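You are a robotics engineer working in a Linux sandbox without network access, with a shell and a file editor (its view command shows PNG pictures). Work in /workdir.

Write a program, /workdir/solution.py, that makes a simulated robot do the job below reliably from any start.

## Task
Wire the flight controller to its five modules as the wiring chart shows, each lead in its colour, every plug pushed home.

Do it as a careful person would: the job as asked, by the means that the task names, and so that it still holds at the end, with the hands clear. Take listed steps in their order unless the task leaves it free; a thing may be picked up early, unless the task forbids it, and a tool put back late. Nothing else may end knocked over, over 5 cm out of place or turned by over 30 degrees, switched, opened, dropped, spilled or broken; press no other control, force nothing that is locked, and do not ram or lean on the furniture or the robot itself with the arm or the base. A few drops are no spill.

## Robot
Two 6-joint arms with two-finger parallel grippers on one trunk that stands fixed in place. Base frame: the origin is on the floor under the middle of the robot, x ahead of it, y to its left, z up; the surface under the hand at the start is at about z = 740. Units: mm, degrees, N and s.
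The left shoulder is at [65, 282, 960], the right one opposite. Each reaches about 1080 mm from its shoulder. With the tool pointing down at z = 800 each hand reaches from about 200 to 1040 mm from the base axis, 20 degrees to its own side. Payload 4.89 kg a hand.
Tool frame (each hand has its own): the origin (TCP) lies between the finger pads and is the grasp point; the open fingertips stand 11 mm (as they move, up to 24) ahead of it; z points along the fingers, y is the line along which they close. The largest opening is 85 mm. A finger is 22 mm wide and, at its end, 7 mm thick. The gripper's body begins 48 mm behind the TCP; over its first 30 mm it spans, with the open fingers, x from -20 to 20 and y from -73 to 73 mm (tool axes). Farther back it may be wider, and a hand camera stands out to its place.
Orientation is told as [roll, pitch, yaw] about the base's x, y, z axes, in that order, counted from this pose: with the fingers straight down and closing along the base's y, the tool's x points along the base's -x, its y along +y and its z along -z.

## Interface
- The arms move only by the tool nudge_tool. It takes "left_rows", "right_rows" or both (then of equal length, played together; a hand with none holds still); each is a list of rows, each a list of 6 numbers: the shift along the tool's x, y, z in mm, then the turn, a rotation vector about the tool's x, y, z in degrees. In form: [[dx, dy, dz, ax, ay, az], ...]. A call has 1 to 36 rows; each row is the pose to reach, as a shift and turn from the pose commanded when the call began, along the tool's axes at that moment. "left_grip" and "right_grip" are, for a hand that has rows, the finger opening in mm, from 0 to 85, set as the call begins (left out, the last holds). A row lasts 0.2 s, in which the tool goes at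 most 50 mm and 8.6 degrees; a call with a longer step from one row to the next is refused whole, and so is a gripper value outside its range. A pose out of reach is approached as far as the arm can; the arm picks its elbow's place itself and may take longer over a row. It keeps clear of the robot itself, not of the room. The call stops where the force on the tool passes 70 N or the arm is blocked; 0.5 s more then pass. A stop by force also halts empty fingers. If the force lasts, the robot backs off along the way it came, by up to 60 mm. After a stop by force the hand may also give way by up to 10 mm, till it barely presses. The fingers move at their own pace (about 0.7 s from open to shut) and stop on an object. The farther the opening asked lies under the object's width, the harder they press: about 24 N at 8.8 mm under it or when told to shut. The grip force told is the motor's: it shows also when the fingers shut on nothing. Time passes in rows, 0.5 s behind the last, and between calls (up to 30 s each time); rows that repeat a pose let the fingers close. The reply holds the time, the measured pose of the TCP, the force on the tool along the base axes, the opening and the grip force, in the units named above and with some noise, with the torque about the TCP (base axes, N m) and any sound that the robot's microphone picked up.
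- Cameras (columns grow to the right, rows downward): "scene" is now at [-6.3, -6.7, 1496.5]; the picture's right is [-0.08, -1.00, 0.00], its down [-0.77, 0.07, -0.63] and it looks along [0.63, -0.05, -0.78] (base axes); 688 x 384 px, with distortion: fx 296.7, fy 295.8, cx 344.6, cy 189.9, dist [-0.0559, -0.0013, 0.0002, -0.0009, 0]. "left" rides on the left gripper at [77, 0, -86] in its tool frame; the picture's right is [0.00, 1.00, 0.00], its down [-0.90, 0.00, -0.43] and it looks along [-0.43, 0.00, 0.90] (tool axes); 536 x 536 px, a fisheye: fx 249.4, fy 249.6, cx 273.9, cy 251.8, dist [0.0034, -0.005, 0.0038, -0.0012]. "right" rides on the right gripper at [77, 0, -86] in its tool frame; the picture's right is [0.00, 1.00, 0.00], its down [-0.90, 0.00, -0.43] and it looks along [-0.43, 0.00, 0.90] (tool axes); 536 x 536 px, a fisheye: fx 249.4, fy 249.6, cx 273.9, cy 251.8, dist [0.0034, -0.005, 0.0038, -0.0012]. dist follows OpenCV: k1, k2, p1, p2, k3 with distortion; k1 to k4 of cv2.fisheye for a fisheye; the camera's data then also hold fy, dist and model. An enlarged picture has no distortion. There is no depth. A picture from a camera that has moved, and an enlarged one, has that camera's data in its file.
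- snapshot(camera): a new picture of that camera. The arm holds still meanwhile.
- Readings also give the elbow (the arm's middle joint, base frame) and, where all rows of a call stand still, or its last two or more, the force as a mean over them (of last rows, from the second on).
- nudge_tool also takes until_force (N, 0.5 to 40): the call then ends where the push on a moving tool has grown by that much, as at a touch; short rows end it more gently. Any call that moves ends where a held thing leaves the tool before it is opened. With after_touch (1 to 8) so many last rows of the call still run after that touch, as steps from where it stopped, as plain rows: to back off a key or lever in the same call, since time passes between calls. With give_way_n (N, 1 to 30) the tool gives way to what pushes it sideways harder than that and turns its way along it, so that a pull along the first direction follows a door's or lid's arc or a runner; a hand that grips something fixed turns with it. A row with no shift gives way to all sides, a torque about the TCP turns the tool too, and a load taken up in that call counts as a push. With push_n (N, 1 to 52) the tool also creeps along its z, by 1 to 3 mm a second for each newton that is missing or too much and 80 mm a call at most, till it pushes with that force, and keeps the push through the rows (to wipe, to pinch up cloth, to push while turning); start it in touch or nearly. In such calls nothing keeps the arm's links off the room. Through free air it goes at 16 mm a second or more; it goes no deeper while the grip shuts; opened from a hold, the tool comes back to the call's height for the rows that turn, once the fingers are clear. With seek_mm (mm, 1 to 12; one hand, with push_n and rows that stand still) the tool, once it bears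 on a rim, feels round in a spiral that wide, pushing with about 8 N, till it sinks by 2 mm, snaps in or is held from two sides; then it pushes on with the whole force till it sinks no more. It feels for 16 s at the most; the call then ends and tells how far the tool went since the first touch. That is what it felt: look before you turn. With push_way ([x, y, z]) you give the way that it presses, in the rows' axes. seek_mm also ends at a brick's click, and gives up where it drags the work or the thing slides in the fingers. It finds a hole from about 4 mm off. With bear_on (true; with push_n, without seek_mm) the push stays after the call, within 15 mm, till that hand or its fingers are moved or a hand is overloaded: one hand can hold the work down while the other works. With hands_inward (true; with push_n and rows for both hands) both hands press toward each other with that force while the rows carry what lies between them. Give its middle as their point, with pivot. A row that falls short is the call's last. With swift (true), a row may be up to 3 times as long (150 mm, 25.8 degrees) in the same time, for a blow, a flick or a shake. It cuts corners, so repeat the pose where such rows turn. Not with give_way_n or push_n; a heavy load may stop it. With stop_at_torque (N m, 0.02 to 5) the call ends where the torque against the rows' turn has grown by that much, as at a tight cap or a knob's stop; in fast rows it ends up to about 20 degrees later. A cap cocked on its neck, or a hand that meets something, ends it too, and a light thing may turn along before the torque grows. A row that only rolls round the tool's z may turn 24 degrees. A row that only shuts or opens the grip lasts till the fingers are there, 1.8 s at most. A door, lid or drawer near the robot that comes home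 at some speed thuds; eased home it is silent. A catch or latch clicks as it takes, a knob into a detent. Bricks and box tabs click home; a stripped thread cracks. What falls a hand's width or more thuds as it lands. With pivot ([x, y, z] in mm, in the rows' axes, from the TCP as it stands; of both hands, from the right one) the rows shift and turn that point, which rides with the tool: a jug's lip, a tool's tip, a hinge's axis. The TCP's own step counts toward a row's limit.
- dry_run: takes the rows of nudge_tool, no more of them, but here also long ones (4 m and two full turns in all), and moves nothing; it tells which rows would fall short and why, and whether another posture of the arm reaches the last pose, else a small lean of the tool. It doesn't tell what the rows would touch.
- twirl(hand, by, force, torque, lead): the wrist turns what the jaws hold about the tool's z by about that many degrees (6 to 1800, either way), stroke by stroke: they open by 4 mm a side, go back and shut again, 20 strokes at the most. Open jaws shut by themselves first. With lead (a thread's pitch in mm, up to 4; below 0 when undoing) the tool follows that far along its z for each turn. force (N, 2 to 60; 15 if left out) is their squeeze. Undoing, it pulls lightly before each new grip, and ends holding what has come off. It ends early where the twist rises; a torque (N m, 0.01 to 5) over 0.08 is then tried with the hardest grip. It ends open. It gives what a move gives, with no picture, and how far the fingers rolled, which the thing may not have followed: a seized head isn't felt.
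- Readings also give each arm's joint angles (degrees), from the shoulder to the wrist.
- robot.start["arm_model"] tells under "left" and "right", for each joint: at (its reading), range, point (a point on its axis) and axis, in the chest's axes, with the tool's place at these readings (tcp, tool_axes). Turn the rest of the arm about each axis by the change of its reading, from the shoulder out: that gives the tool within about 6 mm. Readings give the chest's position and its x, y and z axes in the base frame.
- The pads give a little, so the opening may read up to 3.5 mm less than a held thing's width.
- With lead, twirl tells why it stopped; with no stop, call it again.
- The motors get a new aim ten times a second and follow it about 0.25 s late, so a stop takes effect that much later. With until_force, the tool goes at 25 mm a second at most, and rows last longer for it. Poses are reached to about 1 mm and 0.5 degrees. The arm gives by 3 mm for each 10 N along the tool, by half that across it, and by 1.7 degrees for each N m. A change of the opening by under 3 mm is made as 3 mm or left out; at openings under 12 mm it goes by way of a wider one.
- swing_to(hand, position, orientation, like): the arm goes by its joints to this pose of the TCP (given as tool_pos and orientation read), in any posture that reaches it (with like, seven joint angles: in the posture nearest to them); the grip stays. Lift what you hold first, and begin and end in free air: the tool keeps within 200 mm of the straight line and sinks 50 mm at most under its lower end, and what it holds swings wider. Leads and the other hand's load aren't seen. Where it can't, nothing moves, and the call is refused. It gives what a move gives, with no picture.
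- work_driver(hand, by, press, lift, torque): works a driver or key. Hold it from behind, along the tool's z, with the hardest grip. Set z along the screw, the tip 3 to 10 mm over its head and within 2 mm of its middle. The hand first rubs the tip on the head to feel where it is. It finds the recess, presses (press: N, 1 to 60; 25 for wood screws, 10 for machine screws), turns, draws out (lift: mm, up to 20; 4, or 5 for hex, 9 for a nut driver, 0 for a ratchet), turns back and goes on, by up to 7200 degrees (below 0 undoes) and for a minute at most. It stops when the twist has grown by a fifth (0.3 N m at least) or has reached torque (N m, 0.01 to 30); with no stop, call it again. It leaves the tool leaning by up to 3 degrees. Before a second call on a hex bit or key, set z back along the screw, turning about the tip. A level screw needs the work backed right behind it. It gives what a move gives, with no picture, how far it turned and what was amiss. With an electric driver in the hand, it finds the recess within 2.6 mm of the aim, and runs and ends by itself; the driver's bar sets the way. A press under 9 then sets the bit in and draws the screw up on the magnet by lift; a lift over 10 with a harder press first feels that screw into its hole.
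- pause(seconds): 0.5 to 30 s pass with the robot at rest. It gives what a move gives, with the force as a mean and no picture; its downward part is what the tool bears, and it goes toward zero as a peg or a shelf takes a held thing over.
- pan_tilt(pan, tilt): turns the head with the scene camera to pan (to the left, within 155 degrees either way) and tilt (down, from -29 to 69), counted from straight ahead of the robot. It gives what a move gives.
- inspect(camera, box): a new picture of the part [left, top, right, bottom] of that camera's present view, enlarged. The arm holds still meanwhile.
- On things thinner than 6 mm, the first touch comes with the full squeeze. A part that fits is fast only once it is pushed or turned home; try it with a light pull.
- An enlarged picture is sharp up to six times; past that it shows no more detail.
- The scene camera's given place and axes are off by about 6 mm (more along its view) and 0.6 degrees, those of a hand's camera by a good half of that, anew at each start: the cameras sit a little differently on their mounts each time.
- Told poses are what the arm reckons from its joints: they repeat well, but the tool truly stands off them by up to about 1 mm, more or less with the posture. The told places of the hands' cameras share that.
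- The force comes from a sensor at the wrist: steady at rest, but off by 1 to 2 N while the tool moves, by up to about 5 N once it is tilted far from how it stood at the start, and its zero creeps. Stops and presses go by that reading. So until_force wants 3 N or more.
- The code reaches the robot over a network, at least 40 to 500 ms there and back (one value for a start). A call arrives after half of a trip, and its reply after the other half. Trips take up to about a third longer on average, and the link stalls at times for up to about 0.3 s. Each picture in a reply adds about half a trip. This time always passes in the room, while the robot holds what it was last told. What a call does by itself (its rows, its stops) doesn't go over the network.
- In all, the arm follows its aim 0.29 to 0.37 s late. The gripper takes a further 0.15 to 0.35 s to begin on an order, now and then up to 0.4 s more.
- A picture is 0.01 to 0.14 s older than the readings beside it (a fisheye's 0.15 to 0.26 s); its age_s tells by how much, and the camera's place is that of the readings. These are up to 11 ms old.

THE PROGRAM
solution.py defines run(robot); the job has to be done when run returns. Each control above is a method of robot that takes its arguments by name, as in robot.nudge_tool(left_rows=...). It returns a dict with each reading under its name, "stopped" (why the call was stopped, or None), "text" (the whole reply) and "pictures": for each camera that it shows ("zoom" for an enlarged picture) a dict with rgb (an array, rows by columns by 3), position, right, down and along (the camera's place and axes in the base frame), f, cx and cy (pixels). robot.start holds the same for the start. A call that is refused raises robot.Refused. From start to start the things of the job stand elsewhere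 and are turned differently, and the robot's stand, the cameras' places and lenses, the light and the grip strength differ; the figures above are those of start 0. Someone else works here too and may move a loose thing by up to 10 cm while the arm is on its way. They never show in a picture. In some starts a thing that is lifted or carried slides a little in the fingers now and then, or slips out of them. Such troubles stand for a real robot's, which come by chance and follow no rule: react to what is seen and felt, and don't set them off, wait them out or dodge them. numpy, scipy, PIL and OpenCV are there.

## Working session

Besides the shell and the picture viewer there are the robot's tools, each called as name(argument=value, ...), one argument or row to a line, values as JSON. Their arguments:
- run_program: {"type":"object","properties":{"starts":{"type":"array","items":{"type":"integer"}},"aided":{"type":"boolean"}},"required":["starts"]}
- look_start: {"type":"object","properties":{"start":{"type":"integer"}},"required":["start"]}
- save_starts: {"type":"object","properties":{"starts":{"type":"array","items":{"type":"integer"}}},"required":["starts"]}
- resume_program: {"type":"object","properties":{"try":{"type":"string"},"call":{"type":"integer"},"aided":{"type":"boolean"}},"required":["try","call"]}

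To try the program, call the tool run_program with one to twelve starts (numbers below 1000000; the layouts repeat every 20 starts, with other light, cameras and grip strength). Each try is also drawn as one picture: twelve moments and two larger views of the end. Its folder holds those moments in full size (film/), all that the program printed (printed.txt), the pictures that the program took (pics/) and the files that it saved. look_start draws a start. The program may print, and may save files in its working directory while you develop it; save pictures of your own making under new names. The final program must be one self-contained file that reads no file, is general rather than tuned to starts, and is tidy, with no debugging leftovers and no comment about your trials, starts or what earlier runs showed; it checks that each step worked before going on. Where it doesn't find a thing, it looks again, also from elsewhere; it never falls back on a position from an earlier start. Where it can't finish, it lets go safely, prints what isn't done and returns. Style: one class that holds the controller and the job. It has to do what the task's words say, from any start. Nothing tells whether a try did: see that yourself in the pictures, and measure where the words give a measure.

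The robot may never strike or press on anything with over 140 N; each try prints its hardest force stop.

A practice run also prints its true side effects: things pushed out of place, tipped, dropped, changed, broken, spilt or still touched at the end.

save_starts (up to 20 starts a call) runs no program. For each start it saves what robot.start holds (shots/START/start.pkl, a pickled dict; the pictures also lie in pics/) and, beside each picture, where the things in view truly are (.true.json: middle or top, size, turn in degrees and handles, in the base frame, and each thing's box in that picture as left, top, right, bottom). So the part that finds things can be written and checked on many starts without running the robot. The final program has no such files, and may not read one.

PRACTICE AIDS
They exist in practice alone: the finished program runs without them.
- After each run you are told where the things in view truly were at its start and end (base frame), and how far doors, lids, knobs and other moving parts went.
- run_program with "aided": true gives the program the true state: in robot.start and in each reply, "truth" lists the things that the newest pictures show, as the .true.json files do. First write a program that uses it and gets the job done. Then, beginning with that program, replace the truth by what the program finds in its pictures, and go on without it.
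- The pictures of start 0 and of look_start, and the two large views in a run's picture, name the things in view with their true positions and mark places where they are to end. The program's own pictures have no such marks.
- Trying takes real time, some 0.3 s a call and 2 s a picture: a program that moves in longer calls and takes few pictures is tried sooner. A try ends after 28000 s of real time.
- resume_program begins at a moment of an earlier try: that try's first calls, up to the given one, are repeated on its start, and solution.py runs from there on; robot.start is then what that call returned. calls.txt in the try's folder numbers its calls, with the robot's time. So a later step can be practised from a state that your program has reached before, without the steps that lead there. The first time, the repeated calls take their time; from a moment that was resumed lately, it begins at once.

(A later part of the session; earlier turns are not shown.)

run_program(
  starts=[220,221,222,223,224,226,228,230,232,234],
)

```text
start 220: the program ran to its end; ended at 1583 s after 665 calls; force stops 0; side effects: none; picture: runs/024_start220/film.png
truly, at the start (base frame, mm): red lead middle [445.0, -399.0, 743.0]; red plug middle [475.0, -291.0, 746.0], turned -27.0 degrees; red plug middle [514.0, -311.0, 746.0], turned -27.0 degrees; yellow lead middle [700.0, 336.0, 743.0]; yellow plug middle [660.0, 231.0, 746.0], turned -10.0 degrees; yellow plug middle [704.0, 224.0, 746.0], turned -10.0 degrees; green lead middle [547.0, 286.0, 743.0]; green plug middle [523.0, 176.0, 746.0], turned -1.0 degrees; green plug middle [567.0, 176.0, 746.0], turned -1.0 degrees; blue lead middle [804.0, -372.0, 743.0]; blue plug middle [757.0, -270.0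, 746.0], turned 14.0 degrees; blue plug middle [800.0, -260.0, 746.0], turned 14.0 degrees; white lead middle [778.0, 322.0, 743.0]; white plug middle [780.0, 210.0, 746.0], turned 12.0 degrees; white plug middle [823.0, 220.0, 746.0], turned 12.0 degrees
truly, at the end (base frame, mm): red lead middle [650.0, -43.0, 808.0]; red plug middle [674.0, -50.0, 787.0], turned 7.0 degrees; red plug middle [596.0, 22.0, 787.0], turned 30.0 degrees; yellow lead middle [618.0, 57.0, 879.0]; yellow plug middle [674.0, 95.0, 787.0], turned 81.0 degrees; yellow plug middle [595.0, -14.0, 787.0], turned 79.0 degrees; green lead middle [648.0, -102.0, 823.0]; green plug middle [596.0, -50.0, 787.0], turned -156.0 degrees; green plug middle [674.0, -194.0, 787.0], turned 130.0 degrees; blue lead middle [610.0, -20.0, 812.0]; blue plug middle [595.0, -86.0, 787.0], turned 83.0 degrees; blue plug middle [673.0, 22.0, 788.0], turned 84.0 degrees; white lead middle [631.0, -68.0, 852.0]; white plug middle [596.0, -122.0, 787.0], turned -75.0 degrees; white plug middle [674.0, -122.0, 787.0], turned 139.0 degrees
{'red': 'slip2', 'blue': 'proud2', 'white': 'proud1', 'yellow': 'slipholder', 'green': 'carry3'}
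red lead in work: a plug slipped out of the fingers
red lead in work: a plug has left its socket
blue lead in work: a plug has left its socket
white lead in work: a plug has left its socket
yellow lead in work: a plug slipped out of the fingers
green lead in work: a plug slipped out of the fingers
green lead in work: the fingers did not close on the plug
All five leads are plugged in and checked.
1579

start 221: the program ran to its end; ended at 1429 s after 567 calls; force stops 0; side effects: none; picture: runs/024_start221/film.png
truly, at the start (base frame, mm): red lead middle [633.0, -351.0, 744.0]; red plug middle [648.0, -236.0, 746.0], turned -15.0 degrees; red plug middle [681.0, -256.0, 747.0], turned -20.0 degrees; yellow lead middle [746.0, 395.0, 743.0]; yellow plug middle [705.0, 291.0, 746.0], turned -10.0 degrees; yellow plug middle [748.0, 283.0, 746.0], turned -10.0 degrees; green lead middle [505.0, 330.0, 743.0]; green plug middle [526.0, 220.0, 746.0], turned 22.0 degrees; green plug middle [567.0, 237.0, 746.0], turned 22.0 degrees; blue lead middle [707.0, -315.0, 743.0]; blue plug middle [748.0, -211.0, 746.0], turned -32.0 degrees; blue plug middle [785.0, -235.0, 746.0], turned -34.0 degrees; white lead middle [916.0, 378.0, 743.0]; white plug middle [889.0, 270.0, 746.0], turned -3.0 degrees; white plug middle [932.0, 268.0, 746.0], turned -3.0 degrees
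truly, at the end (base frame, mm): red lead middle [690.0, 84.0, 848.0]; red plug middle [724.0, 50.0, 787.0], turned 84.0 degrees; red plug middle [646.0, 122.0, 787.0], turned 156.0 degrees; yellow lead middle [685.0, 179.0, 808.0]; yellow plug middle [646.0, 86.0, 787.0], turned -97.0 degrees; yellow plug middle [724.0, 194.0, 787.0], turned 29.0 degrees; green lead middle [680.0, -24.0, 881.0]; green plug middle [646.0, 50.0, 787.0], turned 132.0 degrees; green plug middle [724.0, -94.0, 787.0], turned 128.0 degrees; blue lead middle [690.0, 63.0, 880.0]; blue plug middle [646.0, 14.0, 787.0], turned 53.0 degrees; blue plug middle [724.0, 122.0, 787.0], turned 87.0 degrees; white lead middle [700.0, -69.0, 815.0]; white plug middle [724.0, -22.0, 787.0], turned 48.0 degrees; white plug middle [645.0, -22.0, 787.0], turned -67.0 degrees
{'red': 'carry3', 'blue': 'come1', 'white': 'carry1', 'yellow': 'slip2', 'green': 'slipholder'}
red lead in work: a plug slipped out of the fingers
red lead in work: a plug sits too askew in the fingers
blue lead in work: a plug slipped out of the fingers
white lead in work: a plug slipped out of the fingers
yellow lead in work: a plug slipped out of the fingers
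yellow lead in work: the plug did not go right home
green lead in work: a plug slipped out of the fingers
All five leads are plugged in and checked.
1421

start 222: the program ran to its end; ended at 1447 s after 610 calls; force stops 0; side effects: none; picture: runs/024_start222/film.png
truly, at the start (base frame, mm): red lead middle [486.0, -284.0, 743.0]; red plug middle [404.0, -209.0, 746.0], turned 36.0 degrees; red plug middle [439.0, -183.0, 746.0], turned 36.0 degrees; yellow lead middle [601.0, 312.0, 743.0]; yellow plug middle [613.0, 201.0, 746.0], turned 18.0 degrees; yellow plug middle [655.0, 214.0, 746.0], turned 18.0 degrees; green lead middle [423.0, 278.0, 743.0]; green plug middle [419.0, 166.0, 746.0], turned 9.0 degrees; green plug middle [462.0, 173.0, 746.0], turned 9.0 degrees; blue lead middle [718.0, -385.0, 743.0]; blue plug middle [711.0, -273.0, 746.0], turned -8.0 degrees; blue plug middle [755.0, -279.0, 746.0], turned -8.0 degrees; white lead middle [757.0, 287.0, 743.0]; white plug middle [709.0, 186.0, 746.0], turned -14.0 degrees; white plug middle [752.0, 175.0, 746.0], turned -14.0 degrees; wiring chart middle [903.0, -41.0, 873.0], turned -96.0 degrees
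truly, at the end (base frame, mm): red lead middle [558.0, -57.0, 808.0]; red plug middle [624.0, -50.0, 787.0], turned -86.0 degrees; red plug middle [546.0, 21.0, 788.0], turned 104.0 degrees; yellow lead middle [559.0, 64.0, 871.0]; yellow plug middle [624.0, 95.0, 787.0], turned 98.0 degrees; yellow plug middle [545.0, -14.0, 788.0], turned 79.0 degrees; green lead middle [586.0, -77.0, 842.0]; green plug middle [546.0, -50.0, 787.0], turned -157.0 degrees; green plug middle [622.0, -189.0, 791.0], turned 128.0 degrees; blue lead middle [629.0, -50.0, 858.0]; blue plug middle [624.0, 22.0, 787.0], turned 83.0 degrees; blue plug middle [546.0, -86.0, 787.0], turned 27.0 degrees; white lead middle [602.0, -79.0, 851.0]; white plug middle [546.0, -122.0, 787.0], turned -157.0 degrees; white plug middle [624.0, -122.0, 787.0], turned 130.0 degrees
{'red': 'proud2', 'blue': 'carry3', 'white': 'none', 'yellow': 'slipholder', 'green': 'proud1'}
red lead in work: a plug has left its socket
red lead in work: row 5 steps farther than a row can; nothing moved
red lead in work: row 5 steps farther than a row can; nothing moved
red lead in work: row 5 steps farther than a row can; nothing moved
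blue lead in work: a plug slipped out of the fingers
blue lead in work: the fingers did not close on the plug
blue lead in work: the fingers did not close on the plug
yellow lead in work: a plug slipped out of the fingers
All five leads are plugged in and checked.
1447

start 223: the program ran to its end; ended at 1479 s after 544 calls; force stops 0; side effects: none; picture: runs/024_start223/film.png
truly, at the start (base frame, mm): red lead middle [657.0, -254.0, 744.0]; red plug middle [614.0, -149.0, 746.0], turned 12.0 degrees; red plug middle [658.0, -143.0, 746.0], turned 9.0 degrees; yellow lead middle [807.0, 429.0, 743.0]; yellow plug middle [766.0, 325.0, 746.0], turned -10.0 degrees; yellow plug middle [809.0, 317.0, 746.0], turned -10.0 degrees; green lead middle [684.0, 432.0, 743.0]; green plug middle [634.0, 332.0, 746.0], turned -15.0 degrees; green plug middle [677.0, 321.0, 746.0], turned -15.0 degrees; blue lead middle [711.0, -221.0, 744.0]; blue plug middle [738.0, -113.0, 746.0], turned -23.0 degrees; blue plug middle [779.0, -130.0, 746.0], turned -26.0 degrees; white lead middle [937.0, 397.0, 743.0]; white plug middle [933.0, 285.0, 746.0], turned 9.0 degrees; white plug middle [977.0, 292.0, 746.0], turned 9.0 degrees
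truly, at the end (base frame, mm): red lead middle [761.0, 94.0, 812.0]; red plug middle [696.0, 172.0, 787.0], turned 58.0 degrees; red plug middle [774.0, 100.0, 787.0], turned 87.0 degrees; yellow lead middle [761.0, 182.0, 821.0]; yellow plug middle [774.0, 244.0, 787.0], turned 147.0 degrees; yellow plug middle [696.0, 136.0, 787.0], turned 77.0 degrees; green lead middle [733.0, 26.0, 883.0]; green plug middle [696.0, 100.0, 787.0], turned 126.0 degrees; green plug middle [774.0, -44.0, 787.0], turned 129.0 degrees; blue lead middle [759.0, 90.0, 816.0]; blue plug middle [696.0, 64.0, 787.0], turned -22.0 degrees; blue plug middle [774.0, 172.0, 787.0], turned 107.0 degrees; white lead middle [743.0, 62.0, 873.0]; white plug middle [696.0, 28.0, 787.0], turned 130.0 degrees; white plug middle [774.0, 28.0, 787.0], turned 138.0 degrees
{'red': 'come1', 'blue': 'slipholder', 'white': 'slip2', 'yellow': 'carry1', 'green': 'carry3'}
red lead in work: a plug slipped out of the fingers
blue lead in work: a plug slipped out of the fingers
white lead in work: a plug slipped out of the fingers
yellow lead in work: a plug slipped out of the fingers
green lead in work: a plug slipped out of the fingers
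green lead in work: a plug sits too askew in the fingers
All five leads are plugged in and checked.
1472

start 224: the program ran to its end; ended at 1362 s after 515 calls; force stops 0; side effects: none; picture: runs/024_start224/film.png
truly, at the start (base frame, mm): red lead middle [488.0, -321.0, 743.0]; red plug middle [502.0, -210.0, 746.0], turned -19.0 degrees; red plug middle [544.0, -224.0, 746.0], turned -19.0 degrees; yellow lead middle [789.0, 214.0, 743.0]; yellow plug middle [764.0, 105.0, 746.0], turned -1.0 degrees; yellow plug middle [808.0, 104.0, 746.0], turned -1.0 degrees; green lead middle [537.0, 234.0, 743.0]; green plug middle [464.0, 149.0, 746.0], turned -30.0 degrees; green plug middle [502.0, 127.0, 746.0], turned -30.0 degrees; blue lead middle [644.0, -391.0, 743.0]; blue plug middle [686.0, -287.0, 746.0], turned -33.0 degrees; blue plug middle [722.0, -312.0, 746.0], turned -33.0 degrees; white lead middle [825.0, 312.0, 744.0]; white plug middle [794.0, 204.0, 747.0], turned -7.0 degrees; white plug middle [838.0, 201.0, 746.0], turned -5.0 degrees; notebook middle [1020.0, 470.0, 746.0], turned -73.0 degrees
truly, at the end (base frame, mm): red lead middle [678.0, -13.0, 810.0]; red plug middle [674.0, -50.0, 787.0], turned 85.0 degrees; red plug middle [595.0, 22.0, 788.0], turned 158.0 degrees; yellow lead middle [669.0, 55.0, 805.0]; yellow plug middle [596.0, -14.0, 787.0], turned 86.0 degrees; yellow plug middle [674.0, 95.0, 787.0], turned -88.0 degrees; green lead middle [655.0, -101.0, 847.0]; green plug middle [596.0, -50.0, 787.0], turned -157.0 degrees; green plug middle [674.0, -194.0, 787.0], turned 129.0 degrees; blue lead middle [665.0, -59.0, 816.0]; blue plug middle [596.0, -86.0, 787.0], turned 18.0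 degrees; blue plug middle [674.0, 22.0, 787.0], turned 84.0 degrees; white lead middle [663.0, -46.0, 834.0]; white plug middle [674.0, -122.0, 787.0], turned 137.0 degrees; white plug middle [562.0, -100.0, 780.0], turned 132.0 degrees
{'red': 'carry3', 'blue': 'none', 'white': 'proud1', 'yellow': 'slip2', 'green': 'carry1'}
red lead in work: a plug slipped out of the fingers
red lead in work: a move fell short
red lead in work: the fingers did not close on the plug
red lead in work: a plug sits too askew in the fingers
white lead in work: something is in the way of the fingers
white lead in work: something is in the way of the fingers
white lead in work: something is in the way of the fingers
white lead in work: something is in the way of the fingers
yellow lead in work: a plug slipped out of the fingers
yellow lead in work: a plug sits too askew in the fingers
green lead in work: a plug slipped out of the fingers
Plugged in, but not found to be home: white
1357

start 226: the program ran to its end; ended at 1492 s after 637 calls; force stops 0; side effects: none; picture: runs/024_start226/film.png
truly, at the start (base frame, mm): red lead middle [523.0, -333.0, 743.0]; red plug middle [499.0, -224.0, 746.0], turned 1.0 degrees; red plug middle [543.0, -223.0, 746.0], turned 1.0 degrees; yellow lead middle [674.0, 344.0, 743.0]; yellow plug middle [660.0, 233.0, 746.0], turned 4.0 degrees; yellow plug middle [704.0, 237.0, 746.0], turned 4.0 degrees; green lead middle [450.0, 227.0, 743.0]; green plug middle [491.0, 123.0, 746.0], turned 33.0 degrees; green plug middle [528.0, 147.0, 746.0], turned 33.0 degrees; blue lead middle [795.0, -376.0, 743.0]; blue plug middle [733.0, -282.0, 746.0], turned 22.0 degrees; blue plug middle [773.0, -266.0, 746.0], turned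 22.0 degrees; white lead middle [809.0, 331.0, 743.0]; white plug middle [787.0, 221.0, 746.0], turned 0.0 degrees; white plug middle [831.0, 221.0, 746.0], turned 0.0 degrees; wiring chart middle [934.0, -52.0, 873.0], turned -81.0 degrees
truly, at the end (base frame, mm): red lead middle [685.0, 52.0, 804.0]; red plug middle [596.0, 72.0, 787.0], turned -99.0 degrees; red plug middle [674.0, 0.0, 787.0], turned -47.0 degrees; yellow lead middle [652.0, 128.0, 811.0]; yellow plug middle [674.0, 144.0, 787.0], turned -87.0 degrees; yellow plug middle [596.0, 36.0, 787.0], turned 80.0 degrees; green lead middle [672.0, -46.0, 839.0]; green plug middle [596.0, 0.0, 787.0], turned -157.0 degrees; green plug middle [674.0, -144.0, 787.0], turned 99.0 degrees; blue lead middle [664.0, -6.0, 817.0]; blue plug middle [596.0, -36.0, 787.0], turned 23.0 degrees; blue plug middle [674.0, 72.0, 787.0], turned 81.0 degrees; white lead middle [642.0, -21.0, 839.0]; white plug middle [596.0, -72.0, 787.0], turned 154.0 degrees; white plug middle [674.0, -72.0, 787.0], turned 138.0 degrees
{'red': 'carry1', 'blue': 'none', 'white': 'slipholder', 'yellow': 'come1', 'green': 'proud1'}
red lead in work: a plug slipped out of the fingers
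red lead in work: a plug sits too askew in the fingers
red lead in work: a plug slipped out of the fingers
blue lead in work: a plug slipped out of the fingers
white lead in work: a plug slipped out of the fingers
yellow lead in work: a plug slipped out of the fingers
yellow lead in work: the plug does not go in
green lead in work: a plug has left its socket
All five leads are plugged in and checked.
1486

start 228: the program ran to its end; ended at 1935 s after 710 calls; force stops 0; side effects: none; picture: runs/024_start228/film.png
truly, at the start (base frame, mm): red lead middle [577.0, -205.0, 743.0]; red plug middle [542.0, -99.0, 746.0], turned 7.0 degrees; red plug middle [586.0, -94.0, 746.0], turned 7.0 degrees; yellow lead middle [765.0, 445.0, 744.0]; yellow plug middle [711.0, 346.0, 747.0], turned -24.0 degrees; yellow plug middle [754.0, 334.0, 747.0], turned -18.0 degrees; green lead middle [518.0, 458.0, 743.0]; green plug middle [529.0, 347.0, 746.0], turned 17.0 degrees; green plug middle [571.0, 360.0, 746.0], turned 17.0 degrees; blue lead middle [697.0, -250.0, 743.0]; blue plug middle [710.0, -139.0, 746.0], turned -18.0 degrees; blue plug middle [752.0, -152.0, 746.0], turned -18.0 degrees; white lead middle [772.0, 403.0, 744.0]; white plug middle [818.0, 302.0, 746.0], turned 36.0 degrees; white plug middle [854.0, 325.0, 746.0], turned 38.0 degrees; wiring chart middle [942.0, -5.0, 873.0], turned -94.0 degrees
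truly, at the end (base frame, mm): red lead middle [655.0, 90.0, 828.0]; red plug middle [646.0, 172.0, 787.0], turned 71.0 degrees; red plug middle [724.0, 100.0, 789.0], turned 85.0 degrees; yellow lead middle [719.0, 168.0, 870.0]; yellow plug middle [646.0, 136.0, 787.0], turned 115.0 degrees; yellow plug middle [724.0, 244.0, 787.0], turned 97.0 degrees; green lead middle [661.0, 21.0, 867.0]; green plug middle [646.0, 100.0, 787.0], turned 174.0 degrees; green plug middle [724.0, -44.0, 787.0], turned 128.0 degrees; blue lead middle [704.0, 96.0, 846.0]; blue plug middle [645.0, 64.0, 788.0], turned 22.0 degrees; blue plug middle [724.0, 172.0, 787.0], turned 84.0 degrees; white lead middle [676.0, 77.0, 849.0]; white plug middle [646.0, 28.0, 787.0], turned 18.0 degrees; white plug middle [724.0, 28.0, 787.0], turned -37.0 degrees
{'red': 'slipholder', 'blue': 'none', 'white': 'proud2', 'yellow': 'carry1', 'green': 'come1'}
red lead in work: a plug slipped out of the fingers
white lead in work: a plug has left its socket
white lead in work: a move was stopped: stopped in row 1 (right hand): the held thing left the tool; the commanded pose is now the measured one
white lead in work: its other plug does not hang free
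green lead in work: a plug slipped out of the fingers
yellow lead in work: a plug slipped out of the fingers
All five leads are plugged in and checked.
1929

start 230: the program ran to its end; ended at 1462 s after 596 calls; force stops 0; side effects: none; picture: runs/024_start230/film.png
truly, at the start (base frame, mm): red lead middle [501.0, -348.0, 743.0]; red plug middle [511.0, -237.0, 746.0], turned -17.0 degrees; red plug middle [554.0, -249.0, 746.0], turned -17.0 degrees; yellow lead middle [707.0, 387.0, 744.0]; yellow plug middle [667.0, 279.0, 746.0], turned -7.0 degrees; yellow plug middle [712.0, 279.0, 746.0], turned -11.0 degrees; green lead middle [532.0, 345.0, 743.0]; green plug middle [518.0, 234.0, 746.0], turned 4.0 degrees; green plug middle [562.0, 237.0, 746.0], turned 4.0 degrees; blue lead middle [707.0, -367.0, 743.0]; blue plug middle [677.0, -259.0, 746.0], turned 4.0 degrees; blue plug middle [721.0, -256.0, 746.0], turned 4.0 degrees; white lead middle [779.0, 379.0, 744.0]; white plug middle [776.0, 270.0, 746.0], turned 3.0 degrees; white plug middle [819.0, 272.0, 746.0], turned 11.0 degrees
truly, at the end (base frame, mm): red lead middle [689.0, 28.0, 812.0]; red plug middle [674.0, 0.0, 787.0], turned -47.0 degrees; red plug middle [596.0, 72.0, 787.0], turned -112.0 degrees; yellow lead middle [683.0, 85.0, 828.0]; yellow plug middle [596.0, 36.0, 787.0], turned -150.0 degrees; yellow plug middle [674.0, 144.0, 787.0], turned 6.0 degrees; green lead middle [623.0, -77.0, 878.0]; green plug middle [596.0, 0.0, 787.0], turned 128.0 degrees; green plug middle [674.0, -144.0, 787.0], turned 127.0 degrees; blue lead middle [664.0, -7.0, 818.0]; blue plug middle [596.0, -36.0, 787.0], turned 23.0 degrees; blue plug middle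 [674.0, 72.0, 787.0], turned 83.0 degrees; white lead middle [648.0, -31.0, 864.0]; white plug middle [605.0, -84.0, 786.0], turned 47.0 degrees; white plug middle [674.0, -72.0, 787.0], turned 127.0 degrees
{'red': 'slip2', 'blue': 'carry1', 'white': 'proud1', 'yellow': 'come1', 'green': 'slipholder'}
red lead in work: a plug slipped out of the fingers
red lead in work: a plug slipped out of the fingers
red lead in work: row 4 steps farther than a row can; nothing moved
red lead in work: row 4 steps farther than a row can; nothing moved
red lead in work: row 4 steps farther than a row can; nothing moved
blue lead in work: a plug slipped out of the fingers
white lead in work: something is in the way of the fingers
white lead in work: something is in the way of the fingers
white lead in work: something is in the way of the fingers
white lead in work: something is in the way of the fingers
green lead in work: a plug slipped out of the fingers
yellow lead in work: a plug sits too askew in the fingers
yellow lead in work: a plug slipped out of the fingers
Plugged in, but not found to be home: white
1459

start 232: the program ran to its end; ended at 2215 s after 938 calls; force stops 0; side effects: none; picture: runs/024_start232/film.png
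truly, at the start (base frame, mm): red lead middle [671.0, -424.0, 743.0]; red plug middle [701.0, -316.0, 746.0], turned -27.0 degrees; red plug middle [740.0, -336.0, 746.0], turned -27.0 degrees; yellow lead middle [825.0, 365.0, 745.0]; yellow plug middle [817.0, 256.0, 747.0], turned -180.0 degrees; yellow plug middle [845.0, 261.0, 746.0], turned -165.0 degrees; green lead middle [764.0, 329.0, 743.0]; green plug middle [704.0, 234.0, 746.0], turned -21.0 degrees; green plug middle [746.0, 219.0, 746.0], turned -21.0 degrees; blue lead middle [827.0, -453.0, 743.0]; blue plug middle [817.0, -341.0, 746.0], turned -6.0 degrees; blue plug middle [861.0, -346.0, 746.0], turned -6.0 degrees; white lead middle [923.0, 330.0, 743.0]; white plug middle [926.0, 219.0, 746.0], turned 8.0 degrees; white plug middle [966.0, 227.0, 746.0], turned 12.0 degrees
truly, at the end (base frame, mm): red lead middle [839.0, -25.0, 814.0]; red plug middle [824.0, -50.0, 787.0], turned -47.0 degrees; red plug middle [746.0, 22.0, 787.0], turned -108.0 degrees; yellow lead middle [833.0, 20.0, 835.0]; yellow plug middle [824.0, 94.0, 787.0], turned -127.0 degrees; yellow plug middle [746.0, -14.0, 787.0], turned -18.0 degrees; green lead middle [811.0, -91.0, 812.0]; green plug middle [746.0, -50.0, 787.0], turned -164.0 degrees; green plug middle [824.0, -194.0, 787.0], turned 100.0 degrees; blue lead middle [748.0, -38.0, 834.0]; blue plug middle [746.0, -86.0, 787.0], turned 152.0 degrees; blue plug middle [824.0, 22.0, 787.0], turned 95.0 degrees; white lead middle [768.0, -130.0, 814.0]; white plug middle [746.0, -122.0, 787.0], turned 153.0 degrees; white plug middle [824.0, -122.0, 787.0], turned 176.0 degrees
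{'red': 'carry2', 'blue': 'slip2', 'white': 'proud1', 'yellow': 'slipholder', 'green': 'proud2'}
red lead in work: a plug slipped out of the fingers
red lead in work: a plug sits too askew in the fingers
red lead in work: a plug slipped out of the fingers
red lead in work: a plug slipped out of the fingers
red lead in work: a plug slipped out of the fingers
blue lead in work: a plug slipped out of the fingers
white lead in work: a plug has left its socket
white lead in work: its other plug does not hang free
green lead in work: a plug has left its socket
blue lead in work: a plug has left its socket
white lead in work: the plug did not go right home
yellow lead in work: a plug sits too askew in the fingers
yellow lead in work: a plug slipped out of the fingers
All five leads are plugged in and checked.
2208

start 234: the program ran to its end; ended at 1403 s after 589 calls; force stops 0; side effects: none; picture: runs/024_start234/film.png
truly, at the start (base frame, mm): red lead middle [640.0, -283.0, 743.0]; red plug middle [590.0, -183.0, 746.0], turned 15.0 degrees; red plug middle [632.0, -171.0, 746.0], turned 15.0 degrees; yellow lead middle [792.0, 458.0, 745.0]; yellow plug middle [765.0, 355.0, 747.0], turned -10.0 degrees; yellow plug middle [794.0, 343.0, 747.0], turned -9.0 degrees; green lead middle [711.0, 403.0, 743.0]; green plug middle [641.0, 315.0, 746.0], turned -28.0 degrees; green plug middle [681.0, 297.0, 746.0], turned -26.0 degrees; blue lead middle [810.0, -288.0, 743.0]; blue plug middle [788.0, -178.0, 746.0], turned 0.0 degrees; blue plug middle [832.0, -178.0, 746.0], turned 0.0 degrees; white lead middle [824.0, 382.0, 743.0]; white plug middle [861.0, 276.0, 746.0], turned 30.0 degrees; white plug middle [898.0, 299.0, 746.0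], turned 30.0 degrees
truly, at the end (base frame, mm): red lead middle [779.0, 123.0, 817.0]; red plug middle [696.0, 122.0, 787.0], turned 153.0 degrees; red plug middle [774.0, 50.0, 787.0], turned 83.0 degrees; yellow lead middle [757.0, 144.0, 816.0]; yellow plug middle [774.0, 195.0, 787.0], turned 144.0 degrees; yellow plug middle [696.0, 86.0, 787.0], turned 70.0 degrees; green lead middle [744.0, -4.0, 852.0]; green plug middle [696.0, 50.0, 787.0], turned -157.0 degrees; green plug middle [774.0, -94.0, 787.0], turned 129.0 degrees; blue lead middle [764.0, 42.0, 865.0]; blue plug middle [696.0, 14.0, 787.0], turned 55.0 degrees; blue plug middle [774.0, 121.0, 787.0], turned 88.0 degrees; white lead middle [763.0, -43.0, 802.0]; white plug middle [696.0, -22.0, 787.0], turned 102.0 degrees; white plug middle [774.0, -22.0, 787.0], turned 107.0 degrees
{'red': 'carry2', 'blue': 'proud2', 'white': 'come1', 'yellow': 'come2', 'green': 'none'}
red lead in work: a plug slipped out of the fingers
blue lead in work: a plug has left its socket
yellow lead in work: a plug slipped out of the fingers
white lead in work: a plug slipped out of the fingers
white lead in work: the plug did not go right home
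green lead in work: a plug slipped out of the fingers
All five leads are plugged in and checked.
1398
```

```bash
cd /workdir && ls && cat build.sh && wc -l src/*.py
```

```text
base.py
build.sh
dev.py
e1.py
exp.py
exp008.py
fits.py
forces.py
helpers.py
hov.py
kin.py
log.txt
mkstate.py
pics
runs
sheet.py
shots
sock.py
solution.py
src
start0
t1.py
t10.py
t11.py
t12.py
t13.py
t14.py
t15.py
t16.py
t17.py
t18.py
t19.py
t2.py
t20.py
t21.py
t22.py
t23.py
t24.py
t25.py
t26.py
t27.py
t28.py
t29.py
t3.py
t30.py
t31.py
t32.py
t33.py
t34.py
t35.py
t36.py
t37.py
t38.py
t39.py
t4.py
t40.py
t41.py
t42.py
t43.py
t44.py
t45.py
t46.py
t5.py
t6.py
t7.py
t8.py
t9.py
tr.py
tri.py
v
#!/bin/sh
# build.sh [extra parts...]
cd /workdir; cat src/[a-w]_*.py "$@" > solution.py; python3 -c "import solution"
   79 src/a_head.py
  139 src/b_geo.py
   74 src/c_board.py
   65 src/c_chart.py
   58 src/d_arm.py
  192 src/e_plug.py
  256 src/m_ctl.py
   68 src/n_setup.py
  104 src/o_find.py
  306 src/p_job.py
   94 src/q_run.py
    4 src/w_main.py
   24 src/x_dev.py
   41 src/y_dev.py
   54 src/y_truth.py
   85 src/z_exp.py
    4 src/z_lay.py
 1647 total
```

```bash
cd /workdir && cat src/m_ctl.py
```

```text
# ---------------------------------------------------------------- the controller and the job

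class Wiring:
    """Drives the robot through the job.  A step that goes wrong raises RuntimeError, and run() takes it up."""

    def __init__(self, robot):
        self.robot = robot
        self.reading = robot.start
        chest = np.array(robot.start["chest position"])
        self.arms = {hand: arm_geometry(robot.start["arm_model"][hand], chest, SIDE[hand]) for hand in SIDE}
        self.wide = dict(robot.start["pictures"])
        self.start_pose = {hand: self.pose(hand) for hand in SIDE}
        self.aim = dict(self.start_pose)  # the poses last asked for
        self.error = {camera: np.zeros(6) for camera in self.wide}
        self.balance = {camera: np.ones(3) for camera in self.wide}  # gains that undo a colour cast
        self.origin, self.yaw = BOARD_GUESS, 0.0
        self.chart = None       # its lower edge
        self.wanted = {}        # colour: its port and its module, in the order of work
        self.seated = {}        # socket: the colour of the plug in it
        self.unchecked = set()  # sockets whose plugs were not seen to be home since a hand worked near them
        self.doubted = set()    # sockets whose plugs may well have been pulled out again
        self.lead = None        # the colour in work
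        self.held = {}          # hand: its plug, in the tool's frame
        self.spoiled = set()    # hands whose grip is of no more use
        self.loose_end = None   # about where the plug is that no hand holds
        self.tried = []         # places where a hand went to take something, twice if it got nothing
        self.awkward = []       # sockets and yaws at which a plug did not go home
        self.setbacks = dict.fromkeys([None, *COLOURS], 0)

    # ------------------------------------------------------------ moving

    def pose(self, hand):
        """The tool's pose, with the yaw counted the way the wrist is wound."""
        pose = np.r_[self.reading[hand + "_tool_pos"], self.reading[hand + "_orientation"]]
        return wound(pose, self.reading[hand + "_joint angles"], SIDE[hand])

    def force(self, hand):
        return np.array(self.reading[hand + "_wrist_force"])

    def gap(self, hand):
        return self.reading[hand + "_finger_gap"]

    def heard(self, sound):
        return any(line.startswith("heard") and sound in line for line in self.reading["text"].splitlines())

    def nudge(self, paths, grip=None, guard=None):
        """Plays a row for each pose; raises if a plug has left the fingers meanwhile."""
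        orders = {"until_force": guard} if guard else {}
        for hand, poses in paths.items():
            orders[hand + "_rows"] = rows_to(self.aim[hand], poses).tolist()
            if grip is not None:
                orders[hand + "_grip"] = grip
        self.reading = self.robot.nudge_tool(**orders)
        for hand, poses in paths.items():
            self.aim[hand] = self.pose(hand) if self.reading["stopped"] else poses[-1]
        if self.heard("pop"):
            self.doubted = self.doubted | set(self.seated)
        lost = [hand for hand in self.held if self.gap(hand) < 0.8 * PLUG_WIDTH]
        for hand in lost:
            self.part_with(hand)
        if lost:
            raise RuntimeError("a plug slipped out of the fingers")
        if self.reading["stopped"] and not guard:
            raise RuntimeError("a move was stopped: " + self.reading["stopped"])

    def route(self, hand, poses):
        """A path, as a function of its share, that ends in the last pose and is bent towards the others.

        Where it would leave the arm's reach or come near something, it is bowed out of the way, and the tool may
        be set upright in its middle.
        """
        points = [self.aim[hand]] + [self.wound(hand, pose) for pose in np.atleast_2d(poses)]
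        inward = heading(azimuth(self.arms[hand].base - points[-1][:3]))
        pitch = bezier(points, np.array([0.5]))[0, 4]

        def bowed(bow):
            return lambda shares: bezier(points, shares) + np.outer(np.sin(np.pi * shares), bow)

        def lack(path):
            return sum(max(enough - self.room(hand, pose), 0) for pose in path(np.linspace(0, 1, 24)[1:]))

        enough = np.clip(min(self.room(hand, points[0]), self.room(hand, points[-1])), -20, 0) - 3
        paths = [bowed(np.r_[near * inward + high * UP, 0, tilt, 0]) for tilt in (0, -pitch / 2, -pitch)
                 for near, high in BOWS]
        return next((path for path in paths if not lack(path)), None) or min(paths, key=lack)

    def gets_there(self, hand, poses):
        """Whether the whole route to these poses lies within the arm's reach."""
        path = self.route(hand, poses)(np.linspace(0, 1, 40))
        return posture(self.arms[hand], path[:, :3], axes_of(path)).spare.min() > 0

    def glide(self, goals, speed=240.0, grip=None):
        """Takes hands along their routes, with a gentle start and stop."""
        paths, count, fine = {}, 2.0, np.linspace(0, 1, 50)
        for hand, poses in goals.items():
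            pose, aim = self.pose(hand), self.aim[hand]
            self.aim[hand] = np.where(np.abs(pose - aim) > 0.7, pose, aim)
            paths[hand] = self.route(hand, poses)
            steps = np.diff(paths[hand](eased(fine)), axis=0) * len(fine)
            count = max(count, np.linalg.norm(steps[:, :3], axis=1).max() / (0.2 * speed),
                        np.linalg.norm(steps[:, 3:], axis=1).max() / 7.5)
        shares = np.r_[eased(np.linspace(0, 1, int(count) + 2)[1:]), 1]
        for part in np.array_split(shares, -(-len(shares) // 36)):
            self.nudge({hand: path(part) for hand, path in paths.items()}, grip)
            if any(np.linalg.norm((self.pose(hand) - self.aim[hand])[:3]) > 15 for hand in paths):
                raise RuntimeError("a move fell short")

    def creep(self, hand, shift, speed, guard=None):
        """Shifts a hand's aim at an even pace; with a guard, only till the push has grown by so many newtons."""
        count = int(np.clip(np.ceil(np.linalg.norm(shift) / (0.2 * speed)), 1, 35))
        shares = np.r_[np.arange(1, count + 1), count] / count
        self.nudge({hand: bezier([self.aim[hand], shifted(self.aim[hand], shift)], shares)}, guard=guard)
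        return not self.reading["stopped"]

    def set_fingers(self, hand, opening):
        if hand in self.held:
            self.part_with(hand)
        self.nudge({hand: np.tile(self.aim[hand], (3, 1))}, opening)

    def wound(self, hand, pose):
        return wound(pose, posture(self.arms[hand], pose[:3], axes_of(pose)).joints, SIDE[hand])

    def way_up(self, hand):
        """A pose above the hand by which it leaves the table, if it is still near it."""
        return raised(self.pose(hand), np.clip(self.table + 300 - self.pose(hand)[2], 0, 100))

    def park(self):
        """Takes the empty hands back, up and out to their own sides."""
        goals = {}
        for hand, side in SIDE.items():
            pose, parking = self.pose(hand), np.array([450.0, 450.0 * side, 1060.0, 0.0, 0.0, 0.0])
            if hand not in self.held and np.linalg.norm(pose - parking) > 20:
                if self.gap(hand) < 20:
                    self.set_fingers(hand, 24)
                back = drawn_back(pose, np.clip(1060 - pose[2], 0, 120))
                goals[hand] = [raised(back, np.clip(1060 - back[2], 0, 100)), parking]
        if goals:
            self.glide(goals)

    # ------------------------------------------------------------ places

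    @property
    def table(self):
        return self.origin[2] - SOCKET_HEIGHT

    def from_board(self, points):
        return self.origin + np.asarray(points, float) @ turn_z(self.yaw).T

    def on_board(self, points):
        return (points - self.origin) @ turn_z(self.yaw)

    def home(self, socket):
        """A plug as it stands when it is home in this socket."""
        return upright(self.from_board(SOCKETS[socket]) - PIN_LENGTH * UP)

    def plug_boxes(self, height, but=None):
        sockets = SOCKETS[[socket for socket in self.seated if socket != but]]
        return sockets.reshape(-1, 1, 3) + [[-7, -7, 0], [7, 7, height]]

    def clearance(self, points, but=None):
        """How far points are from the chart, the board and the plugs in all sockets but one."""
        clear = box_clearance(self.on_board(points), np.vstack([BOARD_BOXES, self.plug_boxes(55, but)]))
        if self.chart is None:
            return clear
        on_chart = (points - self.chart.mean(0)) @ turn_z(azimuth(self.chart[0] - self.chart[1]) - 90)
        return np.minimum(clear, box_clearance(on_chart, CHART_BOXES))

    def room(self, hand, pose, but=None):
        """How far hand and arm keep from the table and what stands on it; far below 0 for a pose out of reach."""
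        arm = posture(self.arms[hand], pose[:3], axes_of(pose))
        if arm.spare < 3:
            return -100.0
        points = np.vstack([pose[:3] + HAND_SPHERES[:, :3] @ axes_of(pose).T, arm.points])
        radii = np.r_[HAND_SPHERES[:, 3], np.full(len(arm.points), ARM_RADIUS)]
        return float((np.minimum(self.clearance(points, but), points[:, 2] - self.table) - radii).min())

    def room_from_cords(self, pose, but):
        """How far the hand keeps from the cords that rise from the plugs in all sockets but one."""
        points = self.on_board(pose[:3] + HAND_SPHERES[:, :3] @ axes_of(pose).T)
        return float((box_clearance(points, self.plug_boxes(95, but)) - HAND_SPHERES[:, 3]).min())

    # ------------------------------------------------------------ looking

    def look(self, camera, points):
        """An enlarged picture that takes in these points, as far as the camera sees them."""
        view = make_view(self.wide[camera], self.error[camera])
        if camera in SIDE:
            then, now = self.start_pose[camera], self.pose(camera)
            turn = axes_of(now) @ axes_of(then).T
            view.position, view.axes = now[:3] + turn @ (view.position - then[:3]), turn @ view.axes
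        size = np.array(view.rgb.shape[1::-1])
        pixels = np.clip(project(view, np.reshape(points, (-1, 3))), 0, size)
        half = np.maximum(np.ptp(pixels, axis=0), size / 6) / 2
        middle = np.clip((pixels.min(0) + pixels.max(0)) / 2, half, size - half)
        box = [int(v) for v in np.r_[middle - half, middle + half]]
        picture = self.robot.inspect(camera=camera, box=box)["pictures"]["zoom"]
        rgb = np.minimum(picture["rgb"] * self.balance[camera], 255).round().astype(np.uint8)
        return make_view(dict(picture, rgb=rgb), self.error[camera])

    def show(self, hand, target, pitch, yaw, distance):
        """Takes a hand's camera to where it has a place on the board in clear view, if there is room for that."""
        spot = np.array([77.0, 0.0, -86.0]) + distance * unit([-0.15, 0, 1])
        pose = pose_with(spot, self.from_board(target), [0.0, pitch, self.yaw + yaw])
        if self.room(hand, pose) < 30:
            return False
        self.glide({hand: pose}, grip=60)
        return True

    def locate(self, camera, guess, kind, colour=None):
        """Measures a plug near its expected place, looking a second time more widely; None if it is not there."""
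        shifts, turns = map(np.array, leeway(kind, axes_of(self.pose(camera)) if camera in SIDE else np.eye(3)))
        trust, least = (0.4, 0.3) if kind in ("held", "seated") else (1.0, 0.65)  # fingers and cords hide colour
        for scale in (1.0, 1.8):
            half = 14 + 2.2 * scale * np.linalg.norm(shifts, axis=0)
            view = self.look(camera, corners(guess.tip + 23 * guess.axis, half + 8 * np.abs(guess.axis)))
            plug = fit_plug(view, colour or self.lead, guess, scale * shifts, scale * turns, trust)
            if plug.colour > least and plug.outline > 0.14:
                return plug
        return None

    # ------------------------------------------------------------ the plug in a hand

    def held_plug(self, hand):
        pose, grip = self.pose(hand), self.held[hand]
        return SimpleNamespace(tip=pose[:3] + axes_of(pose) @ grip.tip, axis=axes_of(pose) @ grip.axis)

    def hold(self, hand, plug):
        pose = self.pose(hand)
        self.held[hand] = SimpleNamespace(tip=(plug.tip - pose[:3]) @ axes_of(pose), axis=plug.axis @ axes_of(pose))

    def part_with(self, hand):
        self.loose_end = self.held_plug(hand).tip
        self.spoiled.discard(hand)
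        del self.held[hand]

    def close_on(self, hand, plug):
        """Shuts the fingers and checks that they hold the plug."""
        self.set_fingers(hand, 0)
        if abs(self.gap(hand) - PLUG_WIDTH) > 1.8:
            raise RuntimeError("the fingers did not close on the plug")
        self.hold(hand, plug)
        self.held[hand].tip[1] = self.held[hand].axis[1] = 0.0  # the pads have drawn it into their middle
        self.held[hand].axis = unit(self.held[hand].axis)

    def measure_grip(self, hand):
        """Sees how the plug sits in the fingers now; tells whether it showed."""
        plug = self.locate(hand, self.held_plug(hand), "held")
        if plug:
            self.hold(hand, plug)
        return plug is not None

    def give_up_grip(self, hand, why):
        self.spoiled.add(hand)
        raise RuntimeError(why)
```

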